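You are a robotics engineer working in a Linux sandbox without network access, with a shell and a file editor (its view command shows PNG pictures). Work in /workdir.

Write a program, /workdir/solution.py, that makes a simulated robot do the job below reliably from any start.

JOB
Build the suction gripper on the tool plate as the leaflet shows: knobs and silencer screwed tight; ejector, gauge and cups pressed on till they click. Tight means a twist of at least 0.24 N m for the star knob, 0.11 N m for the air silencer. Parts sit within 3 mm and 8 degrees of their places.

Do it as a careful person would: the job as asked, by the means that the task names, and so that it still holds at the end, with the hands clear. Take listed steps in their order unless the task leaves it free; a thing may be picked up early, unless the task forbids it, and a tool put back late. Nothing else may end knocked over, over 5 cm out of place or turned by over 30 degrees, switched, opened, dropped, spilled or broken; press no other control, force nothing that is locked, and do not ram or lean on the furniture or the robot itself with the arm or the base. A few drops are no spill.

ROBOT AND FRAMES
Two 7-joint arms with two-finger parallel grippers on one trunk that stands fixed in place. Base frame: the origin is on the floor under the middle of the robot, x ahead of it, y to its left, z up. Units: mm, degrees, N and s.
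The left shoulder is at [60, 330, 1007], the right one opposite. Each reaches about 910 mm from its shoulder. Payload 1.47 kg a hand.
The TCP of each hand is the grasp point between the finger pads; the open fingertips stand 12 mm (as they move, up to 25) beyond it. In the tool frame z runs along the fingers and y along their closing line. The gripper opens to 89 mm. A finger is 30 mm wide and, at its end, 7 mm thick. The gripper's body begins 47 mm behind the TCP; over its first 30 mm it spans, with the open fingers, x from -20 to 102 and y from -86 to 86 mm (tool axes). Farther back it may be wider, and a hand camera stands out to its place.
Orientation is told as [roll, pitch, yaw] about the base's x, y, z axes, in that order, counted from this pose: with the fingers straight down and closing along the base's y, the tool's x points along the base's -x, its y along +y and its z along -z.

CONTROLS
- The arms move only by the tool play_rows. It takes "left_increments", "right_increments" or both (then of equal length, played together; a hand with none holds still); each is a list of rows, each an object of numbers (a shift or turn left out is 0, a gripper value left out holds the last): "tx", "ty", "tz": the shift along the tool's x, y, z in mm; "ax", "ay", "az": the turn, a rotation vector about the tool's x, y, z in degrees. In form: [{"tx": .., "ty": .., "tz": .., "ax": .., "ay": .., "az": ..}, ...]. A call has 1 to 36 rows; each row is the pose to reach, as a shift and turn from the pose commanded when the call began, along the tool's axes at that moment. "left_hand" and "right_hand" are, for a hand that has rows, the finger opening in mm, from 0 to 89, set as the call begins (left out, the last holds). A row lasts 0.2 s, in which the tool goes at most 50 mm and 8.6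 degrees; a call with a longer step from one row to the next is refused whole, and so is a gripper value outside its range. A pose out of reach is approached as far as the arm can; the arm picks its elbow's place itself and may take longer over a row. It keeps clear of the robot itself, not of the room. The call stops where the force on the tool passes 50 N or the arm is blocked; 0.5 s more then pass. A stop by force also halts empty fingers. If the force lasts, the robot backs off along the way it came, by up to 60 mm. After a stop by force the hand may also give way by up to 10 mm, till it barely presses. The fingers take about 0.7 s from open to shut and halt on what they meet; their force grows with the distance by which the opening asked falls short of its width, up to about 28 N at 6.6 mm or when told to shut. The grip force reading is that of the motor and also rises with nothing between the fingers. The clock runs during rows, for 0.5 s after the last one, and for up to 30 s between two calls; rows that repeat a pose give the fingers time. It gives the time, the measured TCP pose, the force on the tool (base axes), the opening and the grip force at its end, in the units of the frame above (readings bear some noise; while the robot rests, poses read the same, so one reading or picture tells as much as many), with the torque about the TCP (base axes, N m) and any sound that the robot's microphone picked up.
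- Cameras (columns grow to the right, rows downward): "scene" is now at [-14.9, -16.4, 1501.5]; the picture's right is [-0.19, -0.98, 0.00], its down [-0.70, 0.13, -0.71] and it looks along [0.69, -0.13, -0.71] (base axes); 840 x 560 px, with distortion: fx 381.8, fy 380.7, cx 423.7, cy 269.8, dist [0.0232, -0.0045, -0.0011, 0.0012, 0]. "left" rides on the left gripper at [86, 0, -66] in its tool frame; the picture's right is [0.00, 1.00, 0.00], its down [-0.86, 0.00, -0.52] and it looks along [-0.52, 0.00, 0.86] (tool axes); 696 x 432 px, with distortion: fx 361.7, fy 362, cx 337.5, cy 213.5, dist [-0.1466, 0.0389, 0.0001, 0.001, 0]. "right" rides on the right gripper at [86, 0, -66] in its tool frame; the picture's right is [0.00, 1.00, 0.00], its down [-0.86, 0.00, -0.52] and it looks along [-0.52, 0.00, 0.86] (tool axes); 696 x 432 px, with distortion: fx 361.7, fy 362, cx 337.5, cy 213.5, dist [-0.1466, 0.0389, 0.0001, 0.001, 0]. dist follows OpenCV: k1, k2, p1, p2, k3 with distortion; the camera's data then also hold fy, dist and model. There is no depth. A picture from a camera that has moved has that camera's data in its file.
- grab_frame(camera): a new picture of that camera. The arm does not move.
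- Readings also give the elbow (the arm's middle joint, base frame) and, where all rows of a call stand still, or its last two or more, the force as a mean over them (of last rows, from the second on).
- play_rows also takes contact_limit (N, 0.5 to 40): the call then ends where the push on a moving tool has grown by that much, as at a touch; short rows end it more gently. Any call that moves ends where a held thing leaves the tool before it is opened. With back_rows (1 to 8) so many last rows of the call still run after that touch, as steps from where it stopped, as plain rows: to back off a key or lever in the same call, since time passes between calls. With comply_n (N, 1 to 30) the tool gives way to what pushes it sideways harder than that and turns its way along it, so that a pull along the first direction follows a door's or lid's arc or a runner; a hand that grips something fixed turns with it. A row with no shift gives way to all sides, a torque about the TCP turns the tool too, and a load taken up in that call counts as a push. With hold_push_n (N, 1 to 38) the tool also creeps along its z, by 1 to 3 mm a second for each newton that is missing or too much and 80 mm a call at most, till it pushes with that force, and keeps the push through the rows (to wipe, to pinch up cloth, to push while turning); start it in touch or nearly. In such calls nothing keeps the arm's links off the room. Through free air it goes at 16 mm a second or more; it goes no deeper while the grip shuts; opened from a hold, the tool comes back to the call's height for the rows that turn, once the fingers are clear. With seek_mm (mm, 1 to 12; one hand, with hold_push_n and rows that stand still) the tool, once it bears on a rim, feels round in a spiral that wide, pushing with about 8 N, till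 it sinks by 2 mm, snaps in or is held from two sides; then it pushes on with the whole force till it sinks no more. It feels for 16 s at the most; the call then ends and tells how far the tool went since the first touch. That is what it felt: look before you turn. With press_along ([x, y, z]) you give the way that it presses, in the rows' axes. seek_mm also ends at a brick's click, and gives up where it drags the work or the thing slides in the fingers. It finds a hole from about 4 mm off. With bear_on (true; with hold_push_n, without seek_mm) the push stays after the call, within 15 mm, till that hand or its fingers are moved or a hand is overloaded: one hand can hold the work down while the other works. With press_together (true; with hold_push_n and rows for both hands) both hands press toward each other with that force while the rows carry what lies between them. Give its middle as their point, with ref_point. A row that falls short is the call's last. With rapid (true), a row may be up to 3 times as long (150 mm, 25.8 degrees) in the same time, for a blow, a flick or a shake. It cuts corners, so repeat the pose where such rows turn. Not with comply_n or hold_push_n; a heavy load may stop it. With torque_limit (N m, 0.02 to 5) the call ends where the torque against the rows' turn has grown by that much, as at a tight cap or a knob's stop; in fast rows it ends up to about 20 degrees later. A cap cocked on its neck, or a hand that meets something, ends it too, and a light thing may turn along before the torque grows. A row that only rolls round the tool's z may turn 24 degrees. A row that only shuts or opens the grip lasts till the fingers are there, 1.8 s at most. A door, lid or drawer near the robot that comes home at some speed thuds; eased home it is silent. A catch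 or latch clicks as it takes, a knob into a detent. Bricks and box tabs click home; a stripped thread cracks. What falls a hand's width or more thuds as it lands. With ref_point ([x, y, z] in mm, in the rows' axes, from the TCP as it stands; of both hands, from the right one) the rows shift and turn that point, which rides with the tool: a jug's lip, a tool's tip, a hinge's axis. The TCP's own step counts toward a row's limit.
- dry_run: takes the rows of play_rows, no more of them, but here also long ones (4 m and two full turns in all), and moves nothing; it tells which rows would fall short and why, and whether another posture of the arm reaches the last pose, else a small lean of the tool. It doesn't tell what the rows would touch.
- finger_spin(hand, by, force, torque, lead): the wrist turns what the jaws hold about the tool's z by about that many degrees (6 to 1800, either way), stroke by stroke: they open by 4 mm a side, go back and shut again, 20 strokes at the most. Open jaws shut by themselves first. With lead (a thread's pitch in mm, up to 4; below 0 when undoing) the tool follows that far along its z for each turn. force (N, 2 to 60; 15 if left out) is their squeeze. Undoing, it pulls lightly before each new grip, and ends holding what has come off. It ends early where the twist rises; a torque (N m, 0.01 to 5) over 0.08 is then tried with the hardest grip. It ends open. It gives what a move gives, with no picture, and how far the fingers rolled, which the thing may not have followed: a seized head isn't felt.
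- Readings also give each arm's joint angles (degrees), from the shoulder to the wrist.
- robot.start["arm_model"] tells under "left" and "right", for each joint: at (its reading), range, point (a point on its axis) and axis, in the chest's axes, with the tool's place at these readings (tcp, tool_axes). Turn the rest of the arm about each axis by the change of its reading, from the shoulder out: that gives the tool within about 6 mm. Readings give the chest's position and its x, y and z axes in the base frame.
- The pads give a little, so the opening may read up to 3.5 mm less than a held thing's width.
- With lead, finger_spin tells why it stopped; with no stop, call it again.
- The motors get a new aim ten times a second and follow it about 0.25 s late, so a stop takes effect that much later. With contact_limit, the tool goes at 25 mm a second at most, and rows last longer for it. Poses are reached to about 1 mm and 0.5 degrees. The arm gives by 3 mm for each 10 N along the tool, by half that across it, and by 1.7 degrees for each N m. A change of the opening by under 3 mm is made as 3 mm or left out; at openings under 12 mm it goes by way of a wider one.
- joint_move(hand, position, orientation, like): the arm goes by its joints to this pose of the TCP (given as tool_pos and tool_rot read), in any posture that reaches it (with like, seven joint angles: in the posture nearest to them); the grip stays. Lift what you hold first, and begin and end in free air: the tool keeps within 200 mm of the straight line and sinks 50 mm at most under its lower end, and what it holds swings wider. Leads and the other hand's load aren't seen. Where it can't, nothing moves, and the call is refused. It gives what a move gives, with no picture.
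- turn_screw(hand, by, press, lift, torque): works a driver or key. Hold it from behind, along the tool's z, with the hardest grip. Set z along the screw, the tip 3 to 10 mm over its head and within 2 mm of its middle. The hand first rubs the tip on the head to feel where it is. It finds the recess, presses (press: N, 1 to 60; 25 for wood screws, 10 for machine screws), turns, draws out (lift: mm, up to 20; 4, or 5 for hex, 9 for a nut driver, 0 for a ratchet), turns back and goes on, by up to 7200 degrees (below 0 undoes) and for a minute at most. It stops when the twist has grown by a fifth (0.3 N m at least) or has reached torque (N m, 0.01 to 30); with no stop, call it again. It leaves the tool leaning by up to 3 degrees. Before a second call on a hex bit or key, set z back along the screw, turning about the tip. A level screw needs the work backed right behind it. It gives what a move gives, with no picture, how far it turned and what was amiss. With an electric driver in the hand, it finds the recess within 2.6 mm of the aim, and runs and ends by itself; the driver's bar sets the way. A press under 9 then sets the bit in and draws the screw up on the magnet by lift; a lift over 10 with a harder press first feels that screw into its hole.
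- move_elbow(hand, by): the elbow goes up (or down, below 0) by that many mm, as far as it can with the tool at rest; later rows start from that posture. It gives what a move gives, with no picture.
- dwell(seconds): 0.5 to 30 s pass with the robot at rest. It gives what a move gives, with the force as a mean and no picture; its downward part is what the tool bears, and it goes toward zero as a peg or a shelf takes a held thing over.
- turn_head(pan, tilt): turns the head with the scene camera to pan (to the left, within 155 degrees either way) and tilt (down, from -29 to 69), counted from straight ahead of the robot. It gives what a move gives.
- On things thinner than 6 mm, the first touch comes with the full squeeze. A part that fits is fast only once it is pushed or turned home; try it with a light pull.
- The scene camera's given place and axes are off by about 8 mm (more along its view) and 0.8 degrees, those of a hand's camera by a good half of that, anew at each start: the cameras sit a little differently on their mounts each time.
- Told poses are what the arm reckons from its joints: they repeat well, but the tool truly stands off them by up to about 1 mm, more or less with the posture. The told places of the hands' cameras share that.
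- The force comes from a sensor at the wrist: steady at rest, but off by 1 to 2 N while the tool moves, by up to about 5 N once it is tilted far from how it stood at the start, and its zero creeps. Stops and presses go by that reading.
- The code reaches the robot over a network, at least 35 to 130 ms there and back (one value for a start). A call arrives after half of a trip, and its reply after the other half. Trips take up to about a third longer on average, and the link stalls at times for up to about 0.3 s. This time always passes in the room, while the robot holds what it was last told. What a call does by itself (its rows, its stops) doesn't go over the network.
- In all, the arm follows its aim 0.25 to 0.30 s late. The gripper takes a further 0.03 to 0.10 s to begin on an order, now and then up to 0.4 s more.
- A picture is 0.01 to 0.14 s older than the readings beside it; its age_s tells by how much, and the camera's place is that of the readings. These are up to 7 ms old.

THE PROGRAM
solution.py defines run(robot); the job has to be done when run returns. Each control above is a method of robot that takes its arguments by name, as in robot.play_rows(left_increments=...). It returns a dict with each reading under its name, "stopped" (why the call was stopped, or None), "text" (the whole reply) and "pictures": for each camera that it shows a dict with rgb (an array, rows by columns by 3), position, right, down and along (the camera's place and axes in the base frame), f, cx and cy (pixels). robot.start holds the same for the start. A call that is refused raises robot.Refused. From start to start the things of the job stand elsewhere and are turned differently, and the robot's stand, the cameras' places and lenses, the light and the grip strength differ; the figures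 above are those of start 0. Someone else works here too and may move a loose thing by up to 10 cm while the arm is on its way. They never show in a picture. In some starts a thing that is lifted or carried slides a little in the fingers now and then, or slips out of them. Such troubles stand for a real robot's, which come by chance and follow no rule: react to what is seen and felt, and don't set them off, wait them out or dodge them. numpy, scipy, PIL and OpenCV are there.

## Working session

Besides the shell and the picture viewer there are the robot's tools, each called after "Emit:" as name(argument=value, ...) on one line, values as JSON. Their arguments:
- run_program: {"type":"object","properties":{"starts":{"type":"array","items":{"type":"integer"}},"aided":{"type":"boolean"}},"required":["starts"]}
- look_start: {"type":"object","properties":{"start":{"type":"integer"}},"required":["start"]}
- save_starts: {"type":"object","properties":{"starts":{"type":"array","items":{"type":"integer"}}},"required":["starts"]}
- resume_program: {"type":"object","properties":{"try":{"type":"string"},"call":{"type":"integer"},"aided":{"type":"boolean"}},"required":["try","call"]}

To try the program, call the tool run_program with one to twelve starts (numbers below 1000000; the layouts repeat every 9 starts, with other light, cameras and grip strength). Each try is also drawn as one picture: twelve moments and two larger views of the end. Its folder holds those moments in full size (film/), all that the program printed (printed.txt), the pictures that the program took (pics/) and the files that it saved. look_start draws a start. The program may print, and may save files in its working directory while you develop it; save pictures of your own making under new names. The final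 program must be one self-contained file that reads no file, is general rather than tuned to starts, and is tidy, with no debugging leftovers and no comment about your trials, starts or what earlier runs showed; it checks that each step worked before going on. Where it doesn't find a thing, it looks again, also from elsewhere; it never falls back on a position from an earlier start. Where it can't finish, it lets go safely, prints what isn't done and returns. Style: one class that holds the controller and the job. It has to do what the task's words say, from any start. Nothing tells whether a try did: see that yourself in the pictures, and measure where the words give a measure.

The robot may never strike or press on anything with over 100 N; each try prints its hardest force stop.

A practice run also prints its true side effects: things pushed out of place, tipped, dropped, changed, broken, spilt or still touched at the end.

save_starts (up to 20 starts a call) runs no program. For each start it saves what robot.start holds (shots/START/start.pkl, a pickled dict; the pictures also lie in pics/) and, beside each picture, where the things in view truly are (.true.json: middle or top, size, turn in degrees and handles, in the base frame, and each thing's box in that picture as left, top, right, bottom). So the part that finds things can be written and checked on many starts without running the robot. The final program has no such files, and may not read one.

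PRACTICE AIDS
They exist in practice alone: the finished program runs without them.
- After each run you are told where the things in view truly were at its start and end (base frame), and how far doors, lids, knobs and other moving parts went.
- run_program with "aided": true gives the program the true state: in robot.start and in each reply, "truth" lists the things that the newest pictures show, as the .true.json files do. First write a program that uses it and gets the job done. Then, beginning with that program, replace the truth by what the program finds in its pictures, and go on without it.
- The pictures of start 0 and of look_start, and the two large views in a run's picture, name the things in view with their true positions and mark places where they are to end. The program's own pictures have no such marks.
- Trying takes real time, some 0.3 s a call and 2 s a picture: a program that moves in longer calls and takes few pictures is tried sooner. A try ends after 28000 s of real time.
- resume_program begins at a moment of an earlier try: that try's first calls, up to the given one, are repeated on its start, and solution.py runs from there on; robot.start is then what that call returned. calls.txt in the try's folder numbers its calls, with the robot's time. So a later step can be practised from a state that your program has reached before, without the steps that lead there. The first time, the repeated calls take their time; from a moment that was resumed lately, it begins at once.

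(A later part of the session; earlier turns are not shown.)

```bash
cd /workdir; cat src/f_carry.py src/g_join.py src/z_run.py
```

```text
    # ---------------------------------------------------------------- taking and bringing

    def fetch(self, name, place):
        """Finds a part of one kind and picks it up, after standing it up or moving it clear if need be."""
        for _ in range(12):
            if not any(thing.name == name for thing in self.loose):
                self.written_off.pop(name, None)
            self.take_stock()
            plans = {thing: self.plan(thing, place) for thing in self.loose if thing.name == name}
            urgency = 0.06 if name == "arm" else 0.0    # an arm near the plate is hard to get at once the other is on
            thing = max(filter(plans.get, plans), default=None, key=lambda each: (
                not self.doubted(each), plans[each].merit - urgency * apart(each.pose, self.plate)))
            if thing is None:
                if all(map(self.doubted, plans)):
                    break
                self.misses += [(name, each.pose) for each in plans]
            elif self.handle(thing, plans[thing], lambda: self.plan(thing, place)):
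                return
        raise Impasse(f"no {name} was found that could be picked up")

    def make_room(self):
        """Moves away the parts that would be hard to get at once the arms are on."""
        self.take_stock()
        for thing in [thing for thing in self.loose if PARTS[thing.name].round and apart(thing.pose, self.plate) < 220]:
            last = max(index for index, (name, _) in enumerate(STEPS) if name == thing.name)
            *things, (_, place) = self.assembly(STEPS[:last + 1])
            later = self.plan_next(thing.name, thing.pose, place, things)
            if thing in self.loose and not (later and later.room >= 3):
                plan = self.plan_shift(thing, place)
                if plan and plan.room > 0:
                    self.handle(thing, plan, lambda: self.plan_shift(thing, place))
                    self.take_stock()

    def handle(self, thing, plan, replan):
        """Has a close look at a part and carries out the plan for it; tells whether it is now held."""
        self.use(plan.hand)
        try:
            self.travel(shifted(plan.tool, 60 * plan.way + 25 * UP), gap=89, land=False)
            self.notice(self.look())
            fresh = replan() if thing in self.loose else None
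            if fresh is None or fresh.hand != self.hand:
                self.misses += [(thing.name, thing.pose)] * (fresh is None)
                return False
            plan = fresh
            goal = self.plan_clearing(thing, plan) if plan.purpose == "shift" else thing.pose
            held = goal is not None and self.pick_up(thing, plan)
        except OutOfReach:
            held = False
        if not held:
            self.balked.append(plan.tool)
            self.misses += [(thing.name, thing.pose)] * (thing not in self.loose)
            self.tumbled.add(thing.name)
            return False
        if plan.purpose == "tip":
            tool = chain(inverse(plan.poses[0]), self.here)
            self.go(*[shifted(chain(pose, tool), 3 * UP) for pose in plan.poses], rest=0)
            self.put_down(UP)
            return False
        if plan.purpose == "take":
            self.check_load(self.look())
        if plan.way[2] < 1:
            self.go(shifted(self.here, 60 * plan.way))
        if plan.purpose == "shift":
            self.set_down(goal, UP)
        return plan.purpose == "take"

    def pick_up(self, thing, plan):
        """Approaches a part, looking again on the way, and takes hold of it; tells whether that worked."""
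        name, expected = thing.name, thing.pose
        above = shifted(plan.tool, 60 * plan.way)
        grip = chain(inverse(plan.poses[0]), plan.tool)
        self.travel(above, gap=plan.width + PLAY, sequel=[chain(pose, grip) for pose in plan.poses])
        self.settle(shifted(plan.tool, 45 * plan.way))
        self.notice(self.look())
        middle = middle_of(name, expected)
        shift = middle_of(name, thing.pose) - middle
        if thing in self.loose and np.linalg.norm(shift) < 4 and standing(thing.pose) == standing(expected):
            angle = 0 if PARTS[name].round and plumb(expected) else wrap(yaw_of(thing.pose) - yaw_of(expected))
            plan.poses = [shifted(about(pose, middle, angle), shift) for pose in plan.poses]
            self.go(shifted(about(self.here, middle, angle), shift))
            exact = plan.purpose == "take"
            if self.grasp(name, thing.pose if exact else plan.poses[0], plan.width, plan.way, exact):
                self.forget(thing)
                return True
        self.go(above)
        return False

    def grasp(self, name, pose, width, way, exact):
        """Goes in from 45 mm away and shuts the fingers on a part; backs off if it isn't there."""
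        start = self.here
        if self.feel(-45 * way, limit=6, step=6):
            self.go(shifted(self.here, 1.5 * way))
        if np.linalg.norm(self.here[0] - start[0]) > 41:
            self.set_gap(0)
            if (width - SQUASH.get(name, 0) - 3.5 if exact else 0.3 * width) < self.gap() < width + 2.5:
                if exact and name == "cup":
                    pose = upright(pose[0], heading_of(self.here))
                grip = chain(inverse(self.tool()), pose)
                grip = (grip[0] * (1, 0, 1), grip[1]) if exact else grip
                self.load = SimpleNamespace(name=name, grip=grip, gap=self.gap(), home=pose, way=way, bias=None)
                return True
            self.set_gap(width + PLAY)
        self.go(start)
        return False

    def check_load(self, view):
        """Measures how the part lies in the fingers; a large one also shows whether it has slid down."""
        load, part = self.load, PARTS[self.load.name]
        if self.gap() < load.gap - 4:
            raise self.slipped()
        model, pose, blind = MODELS[part.name], chain(view.tool, load.grip), self.blind(view)
        if part.name == "cup":
            model = [(rings((24, 39.5)) * (1, min(1, (self.gap() + 3.6) / 48), 1), "black", "body")]
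        swing = 3 if part.name == "knob" else 0 if part.round else 1
        if part.width >= 28:
            fit = max((self.fit(view, model, shifted(pose, -drop * UP), (2, 2, 4, 0, 0, swing), blind, 5)
                       for drop in range(0, min(part.height, 21), 5)), key=lambda fit: fit.closeness)
            sag = (pose[0] - fit.pose[0])[2]
            if load.bias is None:
                load.bias = np.clip(sag, -1.5, 1.5)
            elif fit.support > 0.6 and sag - load.bias > 1.8:
                pose = shifted(fit.pose, load.bias * UP)
        fit = self.fit(view, model, pose, (2, 2, 0, 0, 0, swing), blind, 5)
        load.grip = chain(inverse(view.tool), fit.pose if fit.support > 0.6 else pose)
        if fit.support < 0.25:
            raise Trouble(f"the {part.name} has shifted in the fingers")
        return fit

    def bring(self, place):
        """Carries the held part to just over its place; returns that place as seen from there."""
        part, grip = PARTS[self.load.name], self.load.grip
        rim = (part.rim - part.seat) * UP
        place = self.plan_place(part.name, grip, place)
        tool = chain(place, inverse(grip))
        stroke = [about(tool, place[0], -STROKE)] if part.name in THREADS else []
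        self.travel(shifted(tool, rim + (MARGIN + SAG) * UP), sequel=[tool] + stroke)
        view = self.look()
        self.check_load(view)
        place = self.measure(view, place)
        tool = shifted(chain(place, inverse(self.load.grip)), rim + (4 if part.width >= 28 else 8) * UP)
        if self.feel(tool[0] - self.here[0], limit=6, step=5):
            raise Trouble(f"the {part.name} has slid down in the fingers")
        self.settle(tool)
        return place

    def let_go(self, way=UP):
        """Opens the fingers a little and draws back."""
        self.clue = chain(self.tool(), self.load.grip)[0] if self.load else self.clue
        self.set_gap(min(self.gap() + SQUASH.get(self.load and self.load.name, 0) + PLAY + 1, 89))
        self.load = None
        self.go(shifted(self.here, 50 * way))

    def put_down(self, way, depth=20.0):
        """Lowers the held part till it rests on something, and lets go of it."""
        for reach in (depth, 10) if self.load else ():
            self.feel(-reach * UP, limit=5)
        self.let_go(way)

    def set_down(self, pose, way):
        tool = chain(pose, inverse(self.load.grip))
        over = shifted(tool, (MARGIN + SAG) * UP)
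        self.travel(shifted(over, 60 * (way[2] < 1) * way), sequel=[tool])
        self.go(over)
        self.put_down(way, MARGIN + SAG + 10)

    # ---------------------------------------------------------------- joining

    def rise(self, place, grips):
        """How high the load stands over its place; grips tells its pose in each hand that holds it."""
        return float(np.mean([chain(self.tool(hand), grip)[0][2] for hand, grip in grips.items()]) - place[0][2])

    def lower(self, place, grips):
        """Lowers the load till it touches or is a little past its place; returns how high it then stands."""
        shift = -(self.rise(place, grips) + 3) * UP
        self.play({hand: self.line(self.aim[hand], shifted(self.aim[hand], shift), 3) for hand in grips},
                  contact_limit=6)
        return self.rise(place, grips)

    def engage(self, part, place, grips):
        """Lowers the load, trying again a little aside where it lands on a rim.

        It has found its way when it sinks past the rim, or is guided to the same point from two sides.
        """
        starts, landings, depth = dict(self.aim), [], part.rim - part.entry
        for offset in SEARCH:
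            if landings:
                rise = max(5 + self.tool()[0][2] - starts[self.hand][0][2], 0)
                poses = {hand: shifted(starts[hand], offset + rise * UP) for hand in grips}
                self.play({hand: [at_height(self.aim[hand], pose[0][2]), pose, pose] for hand, pose in poses.items()})
            sunk = part.rim - part.seat - self.lower(place, grips)
            guided = depth < 6 and any(apart(self.tool(), old) < 0.8 for old in landings)
            if guided or sunk > min(2, 0.45 * depth):
                return
            landings.append(self.tool())
        raise Trouble(f"the {part.name} did not find its way in")

    def slide_home(self, part, place, grips):
        """Lowers a loose-fitting load all the way, wiggling it under a light push wherever it catches."""
        rise = self.rise(place, grips)
        for attempt in range(1, 7):
            if rise < 1.8:
                return
            starts, moves = dict(self.aim), []
            for phase in np.linspace(0, 6 * np.pi, 31):
                radius, rock = 0.5 + phase * (0.04 + 0.01 * attempt), 0.4 * (attempt - 1)
                swing = 0 if part.round else 0.5 + 0.25 * attempt
                rotation = turn([rock * np.sin(2 * phase / 3), rock * np.sin(phase / 3), swing * np.sin(phase / 3)])
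                shift = radius * np.cos(phase), radius * np.sin(phase), -5
                moves.append((place[0] - rotation @ place[0] + shift, rotation))
            self.play({hand: [chain(move, start) for move in moves] + [shifted(start, -5 * UP)] * 2
                       for hand, start in starts.items()})
            before, rise = rise, self.rise(place, grips)
            if before - rise < 1.5:
                self.play({hand: [start] * 2 for hand, start in starts.items()})
                if rise < 8:    # it is home, having slid down in the fingers
                    return
            else:
                rise = self.lower(place, grips)
        raise Trouble(f"the {part.name} did not slide home")

    def push(self, force, zero):
        """One step toward pushing straight down with a force, and with none sideways."""
        error = self.force() - zero - force * UP
        self.go(shifted(self.here, np.clip(error * (0.15, 0.15, 0.7), -4, 4)), rest=2)
        return self.force()[2] - zero[2]

    def press_home(self, part, place, grips, zero):
        """Presses harder and harder till the load clicks; with no click it has to be home and bear a light pull."""
        force = 5.0
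        for _ in range(20):
            if self.clicked or force > 30 or self.rise(place, grips) < -6:
                break
            force = self.push(force + 5, zero)
        for _ in range(10):
            if np.linalg.norm(self.force() - zero) < 2.5:
                break
            self.push(0, zero)
        if not (self.rise(place, grips) < 8 if self.clicked else self.rise(place, grips) < 2 and self.feel(10 * UP)):
            raise Trouble(f"the {part.name} did not click home")

    def screw_home(self, part, place, unloaded):
        """Turns the held part on its stud, stroke by stroke, till it is tight.

        The twist that the sensor reads drifts as the hand turns; an empty stroke measures by how much.
        """
        thread, tilt = THREADS[part.name], self.tilts_for(self.hand, part.name, place)[0]
        place = at_height(chain(self.tool(), self.load.grip), place[0][2])
        axis, start = place[0], self.grip_pose(part.name, place, self.first_heading(place), tilt)

        def arc(pose, first, last, rows=10):
            return [about(pose, axis, angle) for angle in np.linspace(first, last, rows + 1)[1:]]

        def idle_twist(goal):
            """Swings the open fingers round the part; returns the twist that the sensor then reads."""
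            angle = wrap(heading_of(self.here) - heading_of(start))
            swing = self.line(self.here, about(start, axis, angle)) + arc(start, angle, goal)
            self.play({self.hand: [self.here] * 2 + swing}, part.width + 10)
            return self.twist(axis)

        for _ in range(3):
            self.push(5, unloaded)
            if self.play({self.hand: arc(self.here, 0, -STROKE / 3, 4)}, torque_limit=2 * thread.snug):
                break
        self.load, self.clue, slow, firm = None, axis, 0, 0
        angles = np.linspace(-STROKE, 0, 6)
        drift = np.poly1d(np.polyfit(angles, [idle_twist(angle) for angle in angles], 2) * (1, 1, 0))
        for _ in range(thread.strokes + 15):
            self.strokes += 1
            zero = idle_twist(0)
            self.set_gap(0)
            if self.gap() < part.width - 4:
                raise Trouble(f"the {part.name} is no longer on its stud")
            if not slow:
                rows = 30 if self.strokes >= thread.strokes - 1 else 10
                if self.play({self.hand: arc(start, 0, -STROKE, rows)}, torque_limit=thread.snug):
                    slow, firm = 2, 0
                continue
            slow -= 1
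            for angle in np.arange(thread.step, STROKE, thread.step):
                self.go(about(start, axis, -angle))
                firm += self.twist(axis) - zero - drift(-angle) >= thread.firm
                if firm >= 4:
                    if self.strokes < 0.7 * thread.strokes:
                        raise Trouble(f"the {part.name} jammed before it was home")
                    return
        raise Trouble(f"the {part.name} did not come tight")

    def regain(self, part, place):
        """Takes hold of a part that was last known at its place; returns that place, or None if it isn't there."""
        if self.clue is None or np.linalg.norm((self.clue - place[0])[:2]) > 40 or not self.missing()[part.name]:
            return None
        self.use("left" if self.tilts_for("left", part.name, place) and place[0][1] > self.plate[0][1] - 60
                 else "right")
        tilt = self.tilts_for(self.hand, part.name, place)[0]
        grip = chain(inverse(self.grip_pose(part.name, place, 0 if part.round else yaw_of(place), tilt)), place)
        place = self.plan_place(part.name, grip, place)
        pose = shifted(place, (part.entry - part.seat) * UP)
        self.travel(shifted(chain(pose, inverse(grip)), 45 * UP), gap=part.width + PLAY + 4)
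        if not self.grasp(part.name, pose, part.width, UP, True):
            return None
        self.load.home = None
        return place

    def put_on(self, name, spot):
        """Fetches a part and fixes it at a spot on the plate."""
        part, self.sounds = PARTS[name], []
        place = self.regain(part, chain(self.plate, spot))
        zero = self.force()
        if place is None:
            self.fetch(name, chain(self.plate, spot))
            place = self.bring(chain(self.plate, spot))
            zero, self.sounds, self.strokes = self.force(), [], 0
            self.engage(part, place, {self.hand: self.load.grip})
        if name in THREADS:
            self.screw_home(part, place, zero)
            if self.sounds and not self.clicked:    # the twist has sprung the ejector from its frame
                self.set_gap(part.width + 10)
                zero = self.force()
                self.set_gap(0)
                self.press_home(part, place, {self.hand: chain(inverse(self.tool()), place)}, zero)
        elif part.entry > part.seat:
            self.press_home(part, place, {self.hand: self.load.grip}, zero)
        else:
            self.slide_home(part, place, {self.hand: self.load.grip})
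        self.fitted.append((name, spot))
        self.let_go()

    def pass_over(self, start, goal):
        """Takes the arm by its rods with both hands, lifts it and sets it on a set of pins."""
        grips = {}
        try:
            for hand, side in SIDE.items():
                self.hand = hand
                arm = chain(self.plate, start)
                rod = max((chain(arm, upright([x, 0, 30])) for x in (-ROD_X, ROD_X)), key=lambda rod: side * rod[0][1])
                rotation = lean(-25 * side, 30)
                offset = -turn(-25 * side * UP) @ [4, 0, 0] - rotation @ [-15, 0, fingertip(8)]
                self.travel((rod[0] + offset + 55 * UP, rotation), gap=30)
                self.settle((self.measure(self.look(), rod)[0] + offset, rotation))
                grips[hand] = chain(inverse(self.tool()), arm)
            self.play({hand: [self.aim[hand]] * 2 for hand in SIDE}, 0)
            for pose in (at_height(start, 47), at_height(goal, 47), at_height(goal, STUD_TOP + 6)):
                ends = {hand: chain(chain(self.plates[hand], pose), inverse(grips[hand])) for hand in SIDE}
                if min(self.gap(hand) for hand in SIDE) < 4 or self.play(
                        {hand: self.line(self.aim[hand], end, 12) + [end] * 2 for hand, end in ends.items()}):
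                    raise Trouble("the arm was not held by both hands")
            self.engage(PARTS["arm"], chain(self.plate, goal), grips)
            self.fitted[-1] = ("arm", goal)
            self.slide_home(PARTS["arm"], chain(self.plate, goal), grips)
        finally:
            self.play({hand: [self.aim[hand]] * 2 for hand in SIDE}, 30)
            self.play({hand: self.line(self.aim[hand], shifted(self.aim[hand], 90 * UP)) for hand in SIDE})
            self.use("left")

    def put_arm(self, spot):
        """One hand puts an arm on the near pins; both hands take it on to the far ones, or seat it if it hangs."""
        if len(self.fitted) == self.done:
            self.make_room()
            self.put_on("arm", STEPS[2][1])
        for _ in range(3):
            pose = self.locate_arm()
            if pose is spot:
                return
            self.pass_over(pose, spot)
        raise Trouble("the arm is not seated")

    # ---------------------------------------------------------------- the job

    def prepare(self):
        for self.hand in SIDE:
            self.swing_to_rest()
        for hand in ("right", "left"):
            self.use(hand)
            self.find_plate()
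            for lookout in NEAR_LOOKOUTS:
                self.survey(lookout)

    def recover(self):
        """Gets the hand free after a step has gone wrong; a part that comes away with it goes back where it was."""
        if self.load and self.load.home and not self.feel(15 * UP, limit=8):
            try:
                self.set_down(self.load.home, self.load.way)
            except Trouble as trouble:
                print(f"Trouble: {trouble}.")
                self.put_down(UP, self.here[0][2] - self.bench)
        else:
            self.let_go()

    def do_step(self, name, spot):
        for attempt in range(6):
            try:
                if attempt:
                    self.recover()
                if len(self.fitted) == self.done or name == "arm":
                    self.put_arm(spot) if name == "arm" else self.put_on(name, spot)
                return
            except Trouble as trouble:
                print(f"Trouble: {trouble}.")
                self.tumbled.add(name)
        raise Impasse(f"the {name} could not be put on")

    def build(self):
        for name, spot in STEPS[self.done:]:
            self.do_step(name, spot)
            self.done += 1

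    def work(self):
        """Does the job, or as much of it as can be done, and leaves both hands clear."""
        try:
            self.prepare()
            self.build()
            print("The suction gripper is built.")
        except (Impasse, Trouble) as trouble:
            left = Counter(name for name, _ in STEPS[self.done:])
            print(f"Stopped: {trouble}. Not put on:", ", ".join(f"{count} x {name}" for name, count in left.items()))
        try:
            if self.done < len(STEPS):
                self.recover()
            self.park()
        except Trouble as trouble:
            print(f"The hand is not back at rest: {trouble}.")


def run(robot):
    GripperBuilder(robot).work()
```

```bash
cd /workdir; cat src/b_motion.py
```

```text
class Thing:
    """A part that lies about."""

    def __init__(self, name, pose):
        self.name, self.pose = name, pose


class Trouble(Exception):
    """A step did not work out."""


class OutOfReach(Trouble):
    """The arm fell short of a pose."""


class Impasse(Exception):
    """The job can't go on."""


class GripperBuilder:
    """Controls both arms and does the job."""

    def __init__(self, robot):
        self.robot = robot
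        self.state = robot.start
        self.aim = {hand: self.tool(hand) for hand in SIDE}
        self.arms = {hand: SimpleNamespace(**{key: np.array(value) for key, value in arm.items()})
                     for hand, arm in robot.start["arm_model"].items()}
        self.mount = {hand: NOMINAL_MOUNT for hand in SIDE}
        self.plates = {}                # the plate's pose as each hand's camera measures it
        self.hand = "right"             # the hand at work
        self.load = None                # the part that it holds
        self.loose = []                 # the parts seen lying about
        self.fitted = []                # (name, pose on the plate) of the parts put on
        self.done = 0                   # the number of steps finished
        self.clue = None                # where a part was last let go of, lost or missed
        self.tumbled = set()            # the kinds of part of which one may have fallen over
        self.written_off = Counter()    # the parts that a full search has not found
        self.misses = []                # (name, pose) of the parts that weren't there, or couldn't be got at
        self.balked = []                # the tool poses at which taking a part has failed
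        self.bare = np.zeros(len(SPOTS), bool)    # the spots where bare bench has been seen
        self.sounds = []                # what has been heard of push fits since a part was brought
        self.strokes = 0                # the strokes with which that part has been screwed

    @property
    def plate(self):
        return self.plates[self.hand]

    @property
    def bench(self):
        return self.plate[0][2] - PLATE_HEIGHT

    @property
    def clicked(self):
        return bool(self.sounds) and self.sounds[-1] != "pop"

    def assembly(self, steps=None):
        """The plate and the parts put on so far, or in some steps, as (name, pose in the base frame)."""
        return [("plate", self.plate)] + [(name, chain(self.plate, pose)) for name, pose in steps or self.fitted]

    def stock(self, but=None):
        """The loose parts, save one, as (name, pose)."""
        return [(thing.name, thing.pose) for thing in self.loose if thing is not but]

    # ---------------------------------------------------------------- moving

    def tool(self, hand=None):
        hand = hand or self.hand
        angles = Rotation.from_euler("xyz", self.state[hand + "_tool_rot"], degrees=True)
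        return np.array(self.state[hand + "_tool_pos"], float), angles.as_matrix() @ np.diag([-1.0, 1.0, -1.0])

    def gap(self, hand=None):
        return float(self.state[(hand or self.hand) + "_finger_gap"])

    def force(self):
        return np.array(self.state[self.hand + "_ft_force"], float)

    def twist(self, point):
        """The torque on the tool about the vertical through a point."""
        return self.state[self.hand + "_wrist_torque"][2] + np.cross(self.tool()[0] - point, self.force())[2] / 1000

    @property
    def here(self):
        return self.aim[self.hand]

    @staticmethod
    def line(start, end, step=35.0, swing=7.0):
        """Poses from start to end, no more than step mm and swing degrees apart."""
        shift, rotation = end[0] - start[0], turn_between(start[1], end[1])
        count = int(np.ceil(max(np.linalg.norm(shift) / step, np.linalg.norm(rotation) / swing, 1)))
        return [(start[0] + shift * k / count, turn(rotation * k / count) @ start[1]) for k in range(1, count + 1)]

    def through(self, start, poses, step=35.0, rest=0):
        """Poses from a start through some others in straight lines, with rest repeats of each of those."""
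        return [each for first, second in zip([start, *poses], poses)
                for each in self.line(first, second, step) + [second] * rest]

    def rows(self, hand, path):
        steps = [chain(inverse(self.aim[hand]), pose) for pose in path]
        return [dict(zip(ROW_KEYS, np.r_[shift, turn_between(np.eye(3), rotation)].tolist()))
                for shift, rotation in steps]

    def call(self, control, **order):
        try:
            return getattr(self.robot, control)(**order)
        except self.robot.Refused as refusal:
            raise Trouble(f"a move was refused ({refusal})") from refusal

    def play(self, paths, gap=None, **options):
        """Plays a list of tool poses for each hand in paths; returns why it stopped, or None."""
        count = max(len(path) for path in paths.values())
        paths = {hand: path + path[-1:] * (count - len(path)) for hand, path in paths.items()}
        if gap is not None:
            options.update({hand + "_hand": float(gap) for hand in paths})
        for first in range(0, count, 36):
            rows = {hand + "_increments": self.rows(hand, path[first:first + 36]) for hand, path in paths.items()}
            self.state = self.call("play_rows", **rows, **options)
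            for heard in re.findall("heard:.*", self.state["text"]):
                self.sounds += re.findall("snap|click|pop", heard)
            stopped, short = self.state["stopped"], "hand out of reach" in self.state["text"]
            for hand, path in paths.items():
                start, end, tool = self.aim[hand], path[first:first + 36][-1], self.tool(hand)
                way = end[0] - start[0]
                if stopped and "row's line" in stopped and np.allclose(start[1], end[1], atol=1e-3):
                    self.aim[hand] = shifted(start, way * (way @ (tool[0] - start[0])) / max(way @ way, 1e-9))
                else:
                    self.aim[hand] = tool if stopped or short else end
            if stopped and "left the tool" in stopped:
                raise self.slipped()
            if short:
                raise OutOfReach("a pose is out of reach")
            if stopped:
                return stopped
        return None

    def slipped(self):
        """Takes note that the load has been lost; returns the trouble to raise."""
        self.tumbled |= {self.load.name} if self.load else set()
        self.load, self.clue = None, self.tool()[0]
        return Trouble("a part slipped out of the fingers")

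    def go(self, *poses, gap=None, step=35.0, rest=1):
        """Goes through poses in straight lines, staying rest rows at each; nothing should stop it."""
        stopped = self.play({self.hand: self.through(self.here, poses, step, rest)}, gap)
        if stopped:
            raise Trouble("a move was " + stopped.split(";")[0])

    def feel(self, shift, limit=4.0, step=3.0):
        """Moves straight by a shift, or until it touches something; tells whether it did."""
        return bool(self.play({self.hand: self.line(self.here, shifted(self.here, shift), step)},
                              contact_limit=limit))

    def set_gap(self, gap):
        self.play({self.hand: [self.here] * 2}, gap)

    def settle(self, pose):
        """Goes to a pose in free air and works off what error is left."""
        self.go(pose, step=15)
        if np.linalg.norm(self.tool()[0] - pose[0]) > 2.5:
            self.aim[self.hand] = self.tool()
            self.go(pose)
        for _ in range(3):
            error, twist = pose[0] - self.tool()[0], turn_between(self.tool()[1], pose[1])
            if np.linalg.norm(error) < 0.35 and np.linalg.norm(twist) < 0.35:
                break
            if np.linalg.norm(error) > 4:
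                raise Trouble("the hand is held off its pose")
            self.go((self.here[0] + 0.8 * error, turn(0.8 * twist) @ self.here[1]))

    # ---------------------------------------------------------------- travelling

    def kinematics(self, angles):
        """The tool's pose at some joint angles, and how it moves with each joint (m and rad for a rad)."""
        arm, pose, joints = self.arms[self.hand], upright(self.state["chest position"]), []
        for point, axis, rotation in zip(arm.point, arm.axis, turn(arm.axis * (angles - arm.at)[:, None])):
            joints.append((placed(pose, point), pose[1] @ axis))
            pose = chain(pose, (point - rotation @ point, rotation))
        tool, (points, axes) = chain(pose, (arm.tcp, arm.tool_axes.T)), np.swapaxes(joints, 0, 1)
        return tool, np.c_[np.cross(axes, tool[0] - points) / 1000, axes].T

    def postures(self, path):
        """The joint angles with which the arm would follow some poses, up to where it would fall short."""
        angles = np.array(self.state[self.hand + "_joint angles"], float)
        tool, slopes = self.kinematics(angles)
        for pose in path:
            for _ in range(12):
                error = np.r_[(pose[0] - tool[0]) / 1000, np.radians(turn_between(tool[1], pose[1]))]
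                if np.linalg.norm(error) < 0.002:
                    break
                step = np.degrees(slopes.T @ np.linalg.solve(slopes @ slopes.T + 1e-4 * np.eye(6), error))
                angles = np.clip(angles + step / max(np.abs(step).max() / 17, 1), *self.arms[self.hand].range.T)
                tool, slopes = self.kinematics(angles)
            else:
                return
            yield angles

    def strain(self, route, sequel):
        """How far a route and the moves after it would wind up the arm, and how fast its joints would turn."""
        path = self.through(route[-1], sequel)
        postures = np.array(list(self.postures(route + path)))
        if len(postures) < len(route + path):
            return np.inf
        wound = postures[len(route) - 1:] / JOINT_EASE
        wound[:, 5] = np.minimum(wound[:, 5], 0)
        haste = max(np.abs(np.diff(postures, axis=0)).max() - 25, 0) / 20
        return (wound ** 2).sum(axis=1).max() + haste ** 2 + len(route) / 100

    def detours(self, pose):
        """The ways to turn the hand on the spot; each leads past the straight wrist on another side."""
        outward = bearing(pose[0] - SHOULDER[self.hand])
        turns = [[], [(heading_of(pose), 10)]]
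        turns += [[(outward + aside, 48), (outward + aside, 10)] for aside in (50, -50, 0)]
        detours = [[(pose[0], lean(heading, tilt)) for heading, tilt in each] for each in turns]
        return [detour for detour in detours if all(self.reaches(self.hand, each) for each in detour)]

    def route(self, poses, gap, points):
        """Steps by way of some poses to over the last one, as high as some points on the way ask for."""
        step = 20.0 if self.load else 35.0
        stops = self.through(at_height(self.here, 0), [at_height(pose, 0) for pose in [self.here] + poses], step)
        for index, stop in enumerate(stops[1:-1] if self.load else [], 1):
            front = placed(chain(stop, self.load.grip), SKELETONS[self.load.name])[:, 0].max()
            stops[index] = shifted(stop, (min(self.plate[0][0] + LEAFLET_AHEAD - front, 0), 0, 0))
        heights = np.array([self.headroom(stop, gap, points) for stop in stops])
        heights[0], heights[-1] = max(heights[0], self.here[0][2]), max(heights[-1], poses[-1][0][2])
        rows = np.arange(len(stops))
        heights = (heights - step * np.abs(rows - rows[:, None])).max(axis=1)
        heights = np.minimum(np.maximum.accumulate(heights), np.maximum.accumulate(heights[::-1])[::-1])
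        return [at_height(stop, height) for stop, height in zip(stops, heights)]

    def feasible(self, path):
        """Whether the arm can follow some poses from its present posture."""
        rows = self.rows(self.hand, path[::-1][::1 + len(path) // 37][::-1])
        return "fall short" not in self.call("dry_run", **{self.hand + "_increments": rows})["text"]

    def easiest_route(self, goal, gap, sequel):
        """The route to over a pose that strains the arm least, or little enough, as (strain, route)."""
        points, options = cloud(self.assembly() + self.stock()), []
        ways = [first + last[::-1] for first, last in product(self.detours(self.here), self.detours(goal))]
        for way in sorted(ways, key=len):
            route = self.route(way + [goal], gap, points)
            strain = self.strain(route, sequel)
            if strain >= EASY:
                options.append((strain, route))
            elif self.feasible(route + sequel):
                return strain, route
        options = sorted(options, key=lambda option: option[0])[:5]
        return next((option for option in options if self.feasible(option[1] + sequel)), (np.inf, None))

    def travel(self, goal, gap=None, land=True, sequel=()):
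        """Goes to a pose, or as near over it as is safe, so that the arm can go on through some more poses."""
        wish = goal, max(self.gap(), gap or 0), [goal] * land + list(sequel)
        strain, route = self.easiest_route(*wish)
        if strain > STRAINED and not self.load:
            self.unwind()
            strain, route = self.easiest_route(*wish)
        if route is None:
            raise OutOfReach("no route was found")
        if (gap or 0) > self.gap() + 3 and route[0][0][2] > self.here[0][2] + 5:
            self.go(route[0])
        self.go(route[0], *route, route[-1], *[goal if land else route[-1]] * 2, gap=gap,
                step=30 if self.load else 50, rest=0)

    def unwind(self):
        """Draws the empty hand up and back into free air, and from there to rest."""
        position, high = self.here[0], self.bench + 260
        square = about(self.here, position, bearing(position - SHOULDER[self.hand]) - heading_of(self.here))
        for pose in (shifted(self.here, 50 * UP), at_height(square, max(position[2] + 50, high - 80)),
                     (np.r_[min(position[0], 600), position[1], high], square[1])):
            with suppress(OutOfReach):
                self.go(pose, step=25)
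        if self.here[0][2] < high - 80:
            raise OutOfReach("the arm can't get clear")
        self.swing_to_rest()

    def swing_to_rest(self):
        """Goes to rest by the arm's joints, which end near the middles of their ranges."""
        position, rotation = self.rest_pose(self.hand)
        angles = Rotation.from_matrix(rotation @ np.diag([-1.0, 1.0, -1.0])).as_euler("xyz", degrees=True)
        self.state = self.call("joint_move", hand=self.hand, position=position.tolist(), orientation=angles.tolist(),
                               like=[0, 0, 0, 125, 0, 25, 0])
        self.aim[self.hand] = self.tool()

    @staticmethod
    def rest_pose(hand):
        return np.array([560.0, 350.0 * SIDE[hand], 1010.0]), lean(0, 31)

    def park(self):
        if self.hand in self.plates and np.linalg.norm(self.here[0] - self.rest_pose(self.hand)[0]) > 5:
            self.travel(self.rest_pose(self.hand))

    def use(self, hand):
        """Puts a hand to work, with the other one out of its way."""
        if hand != self.hand:
            self.park()
            self.hand = hand
```

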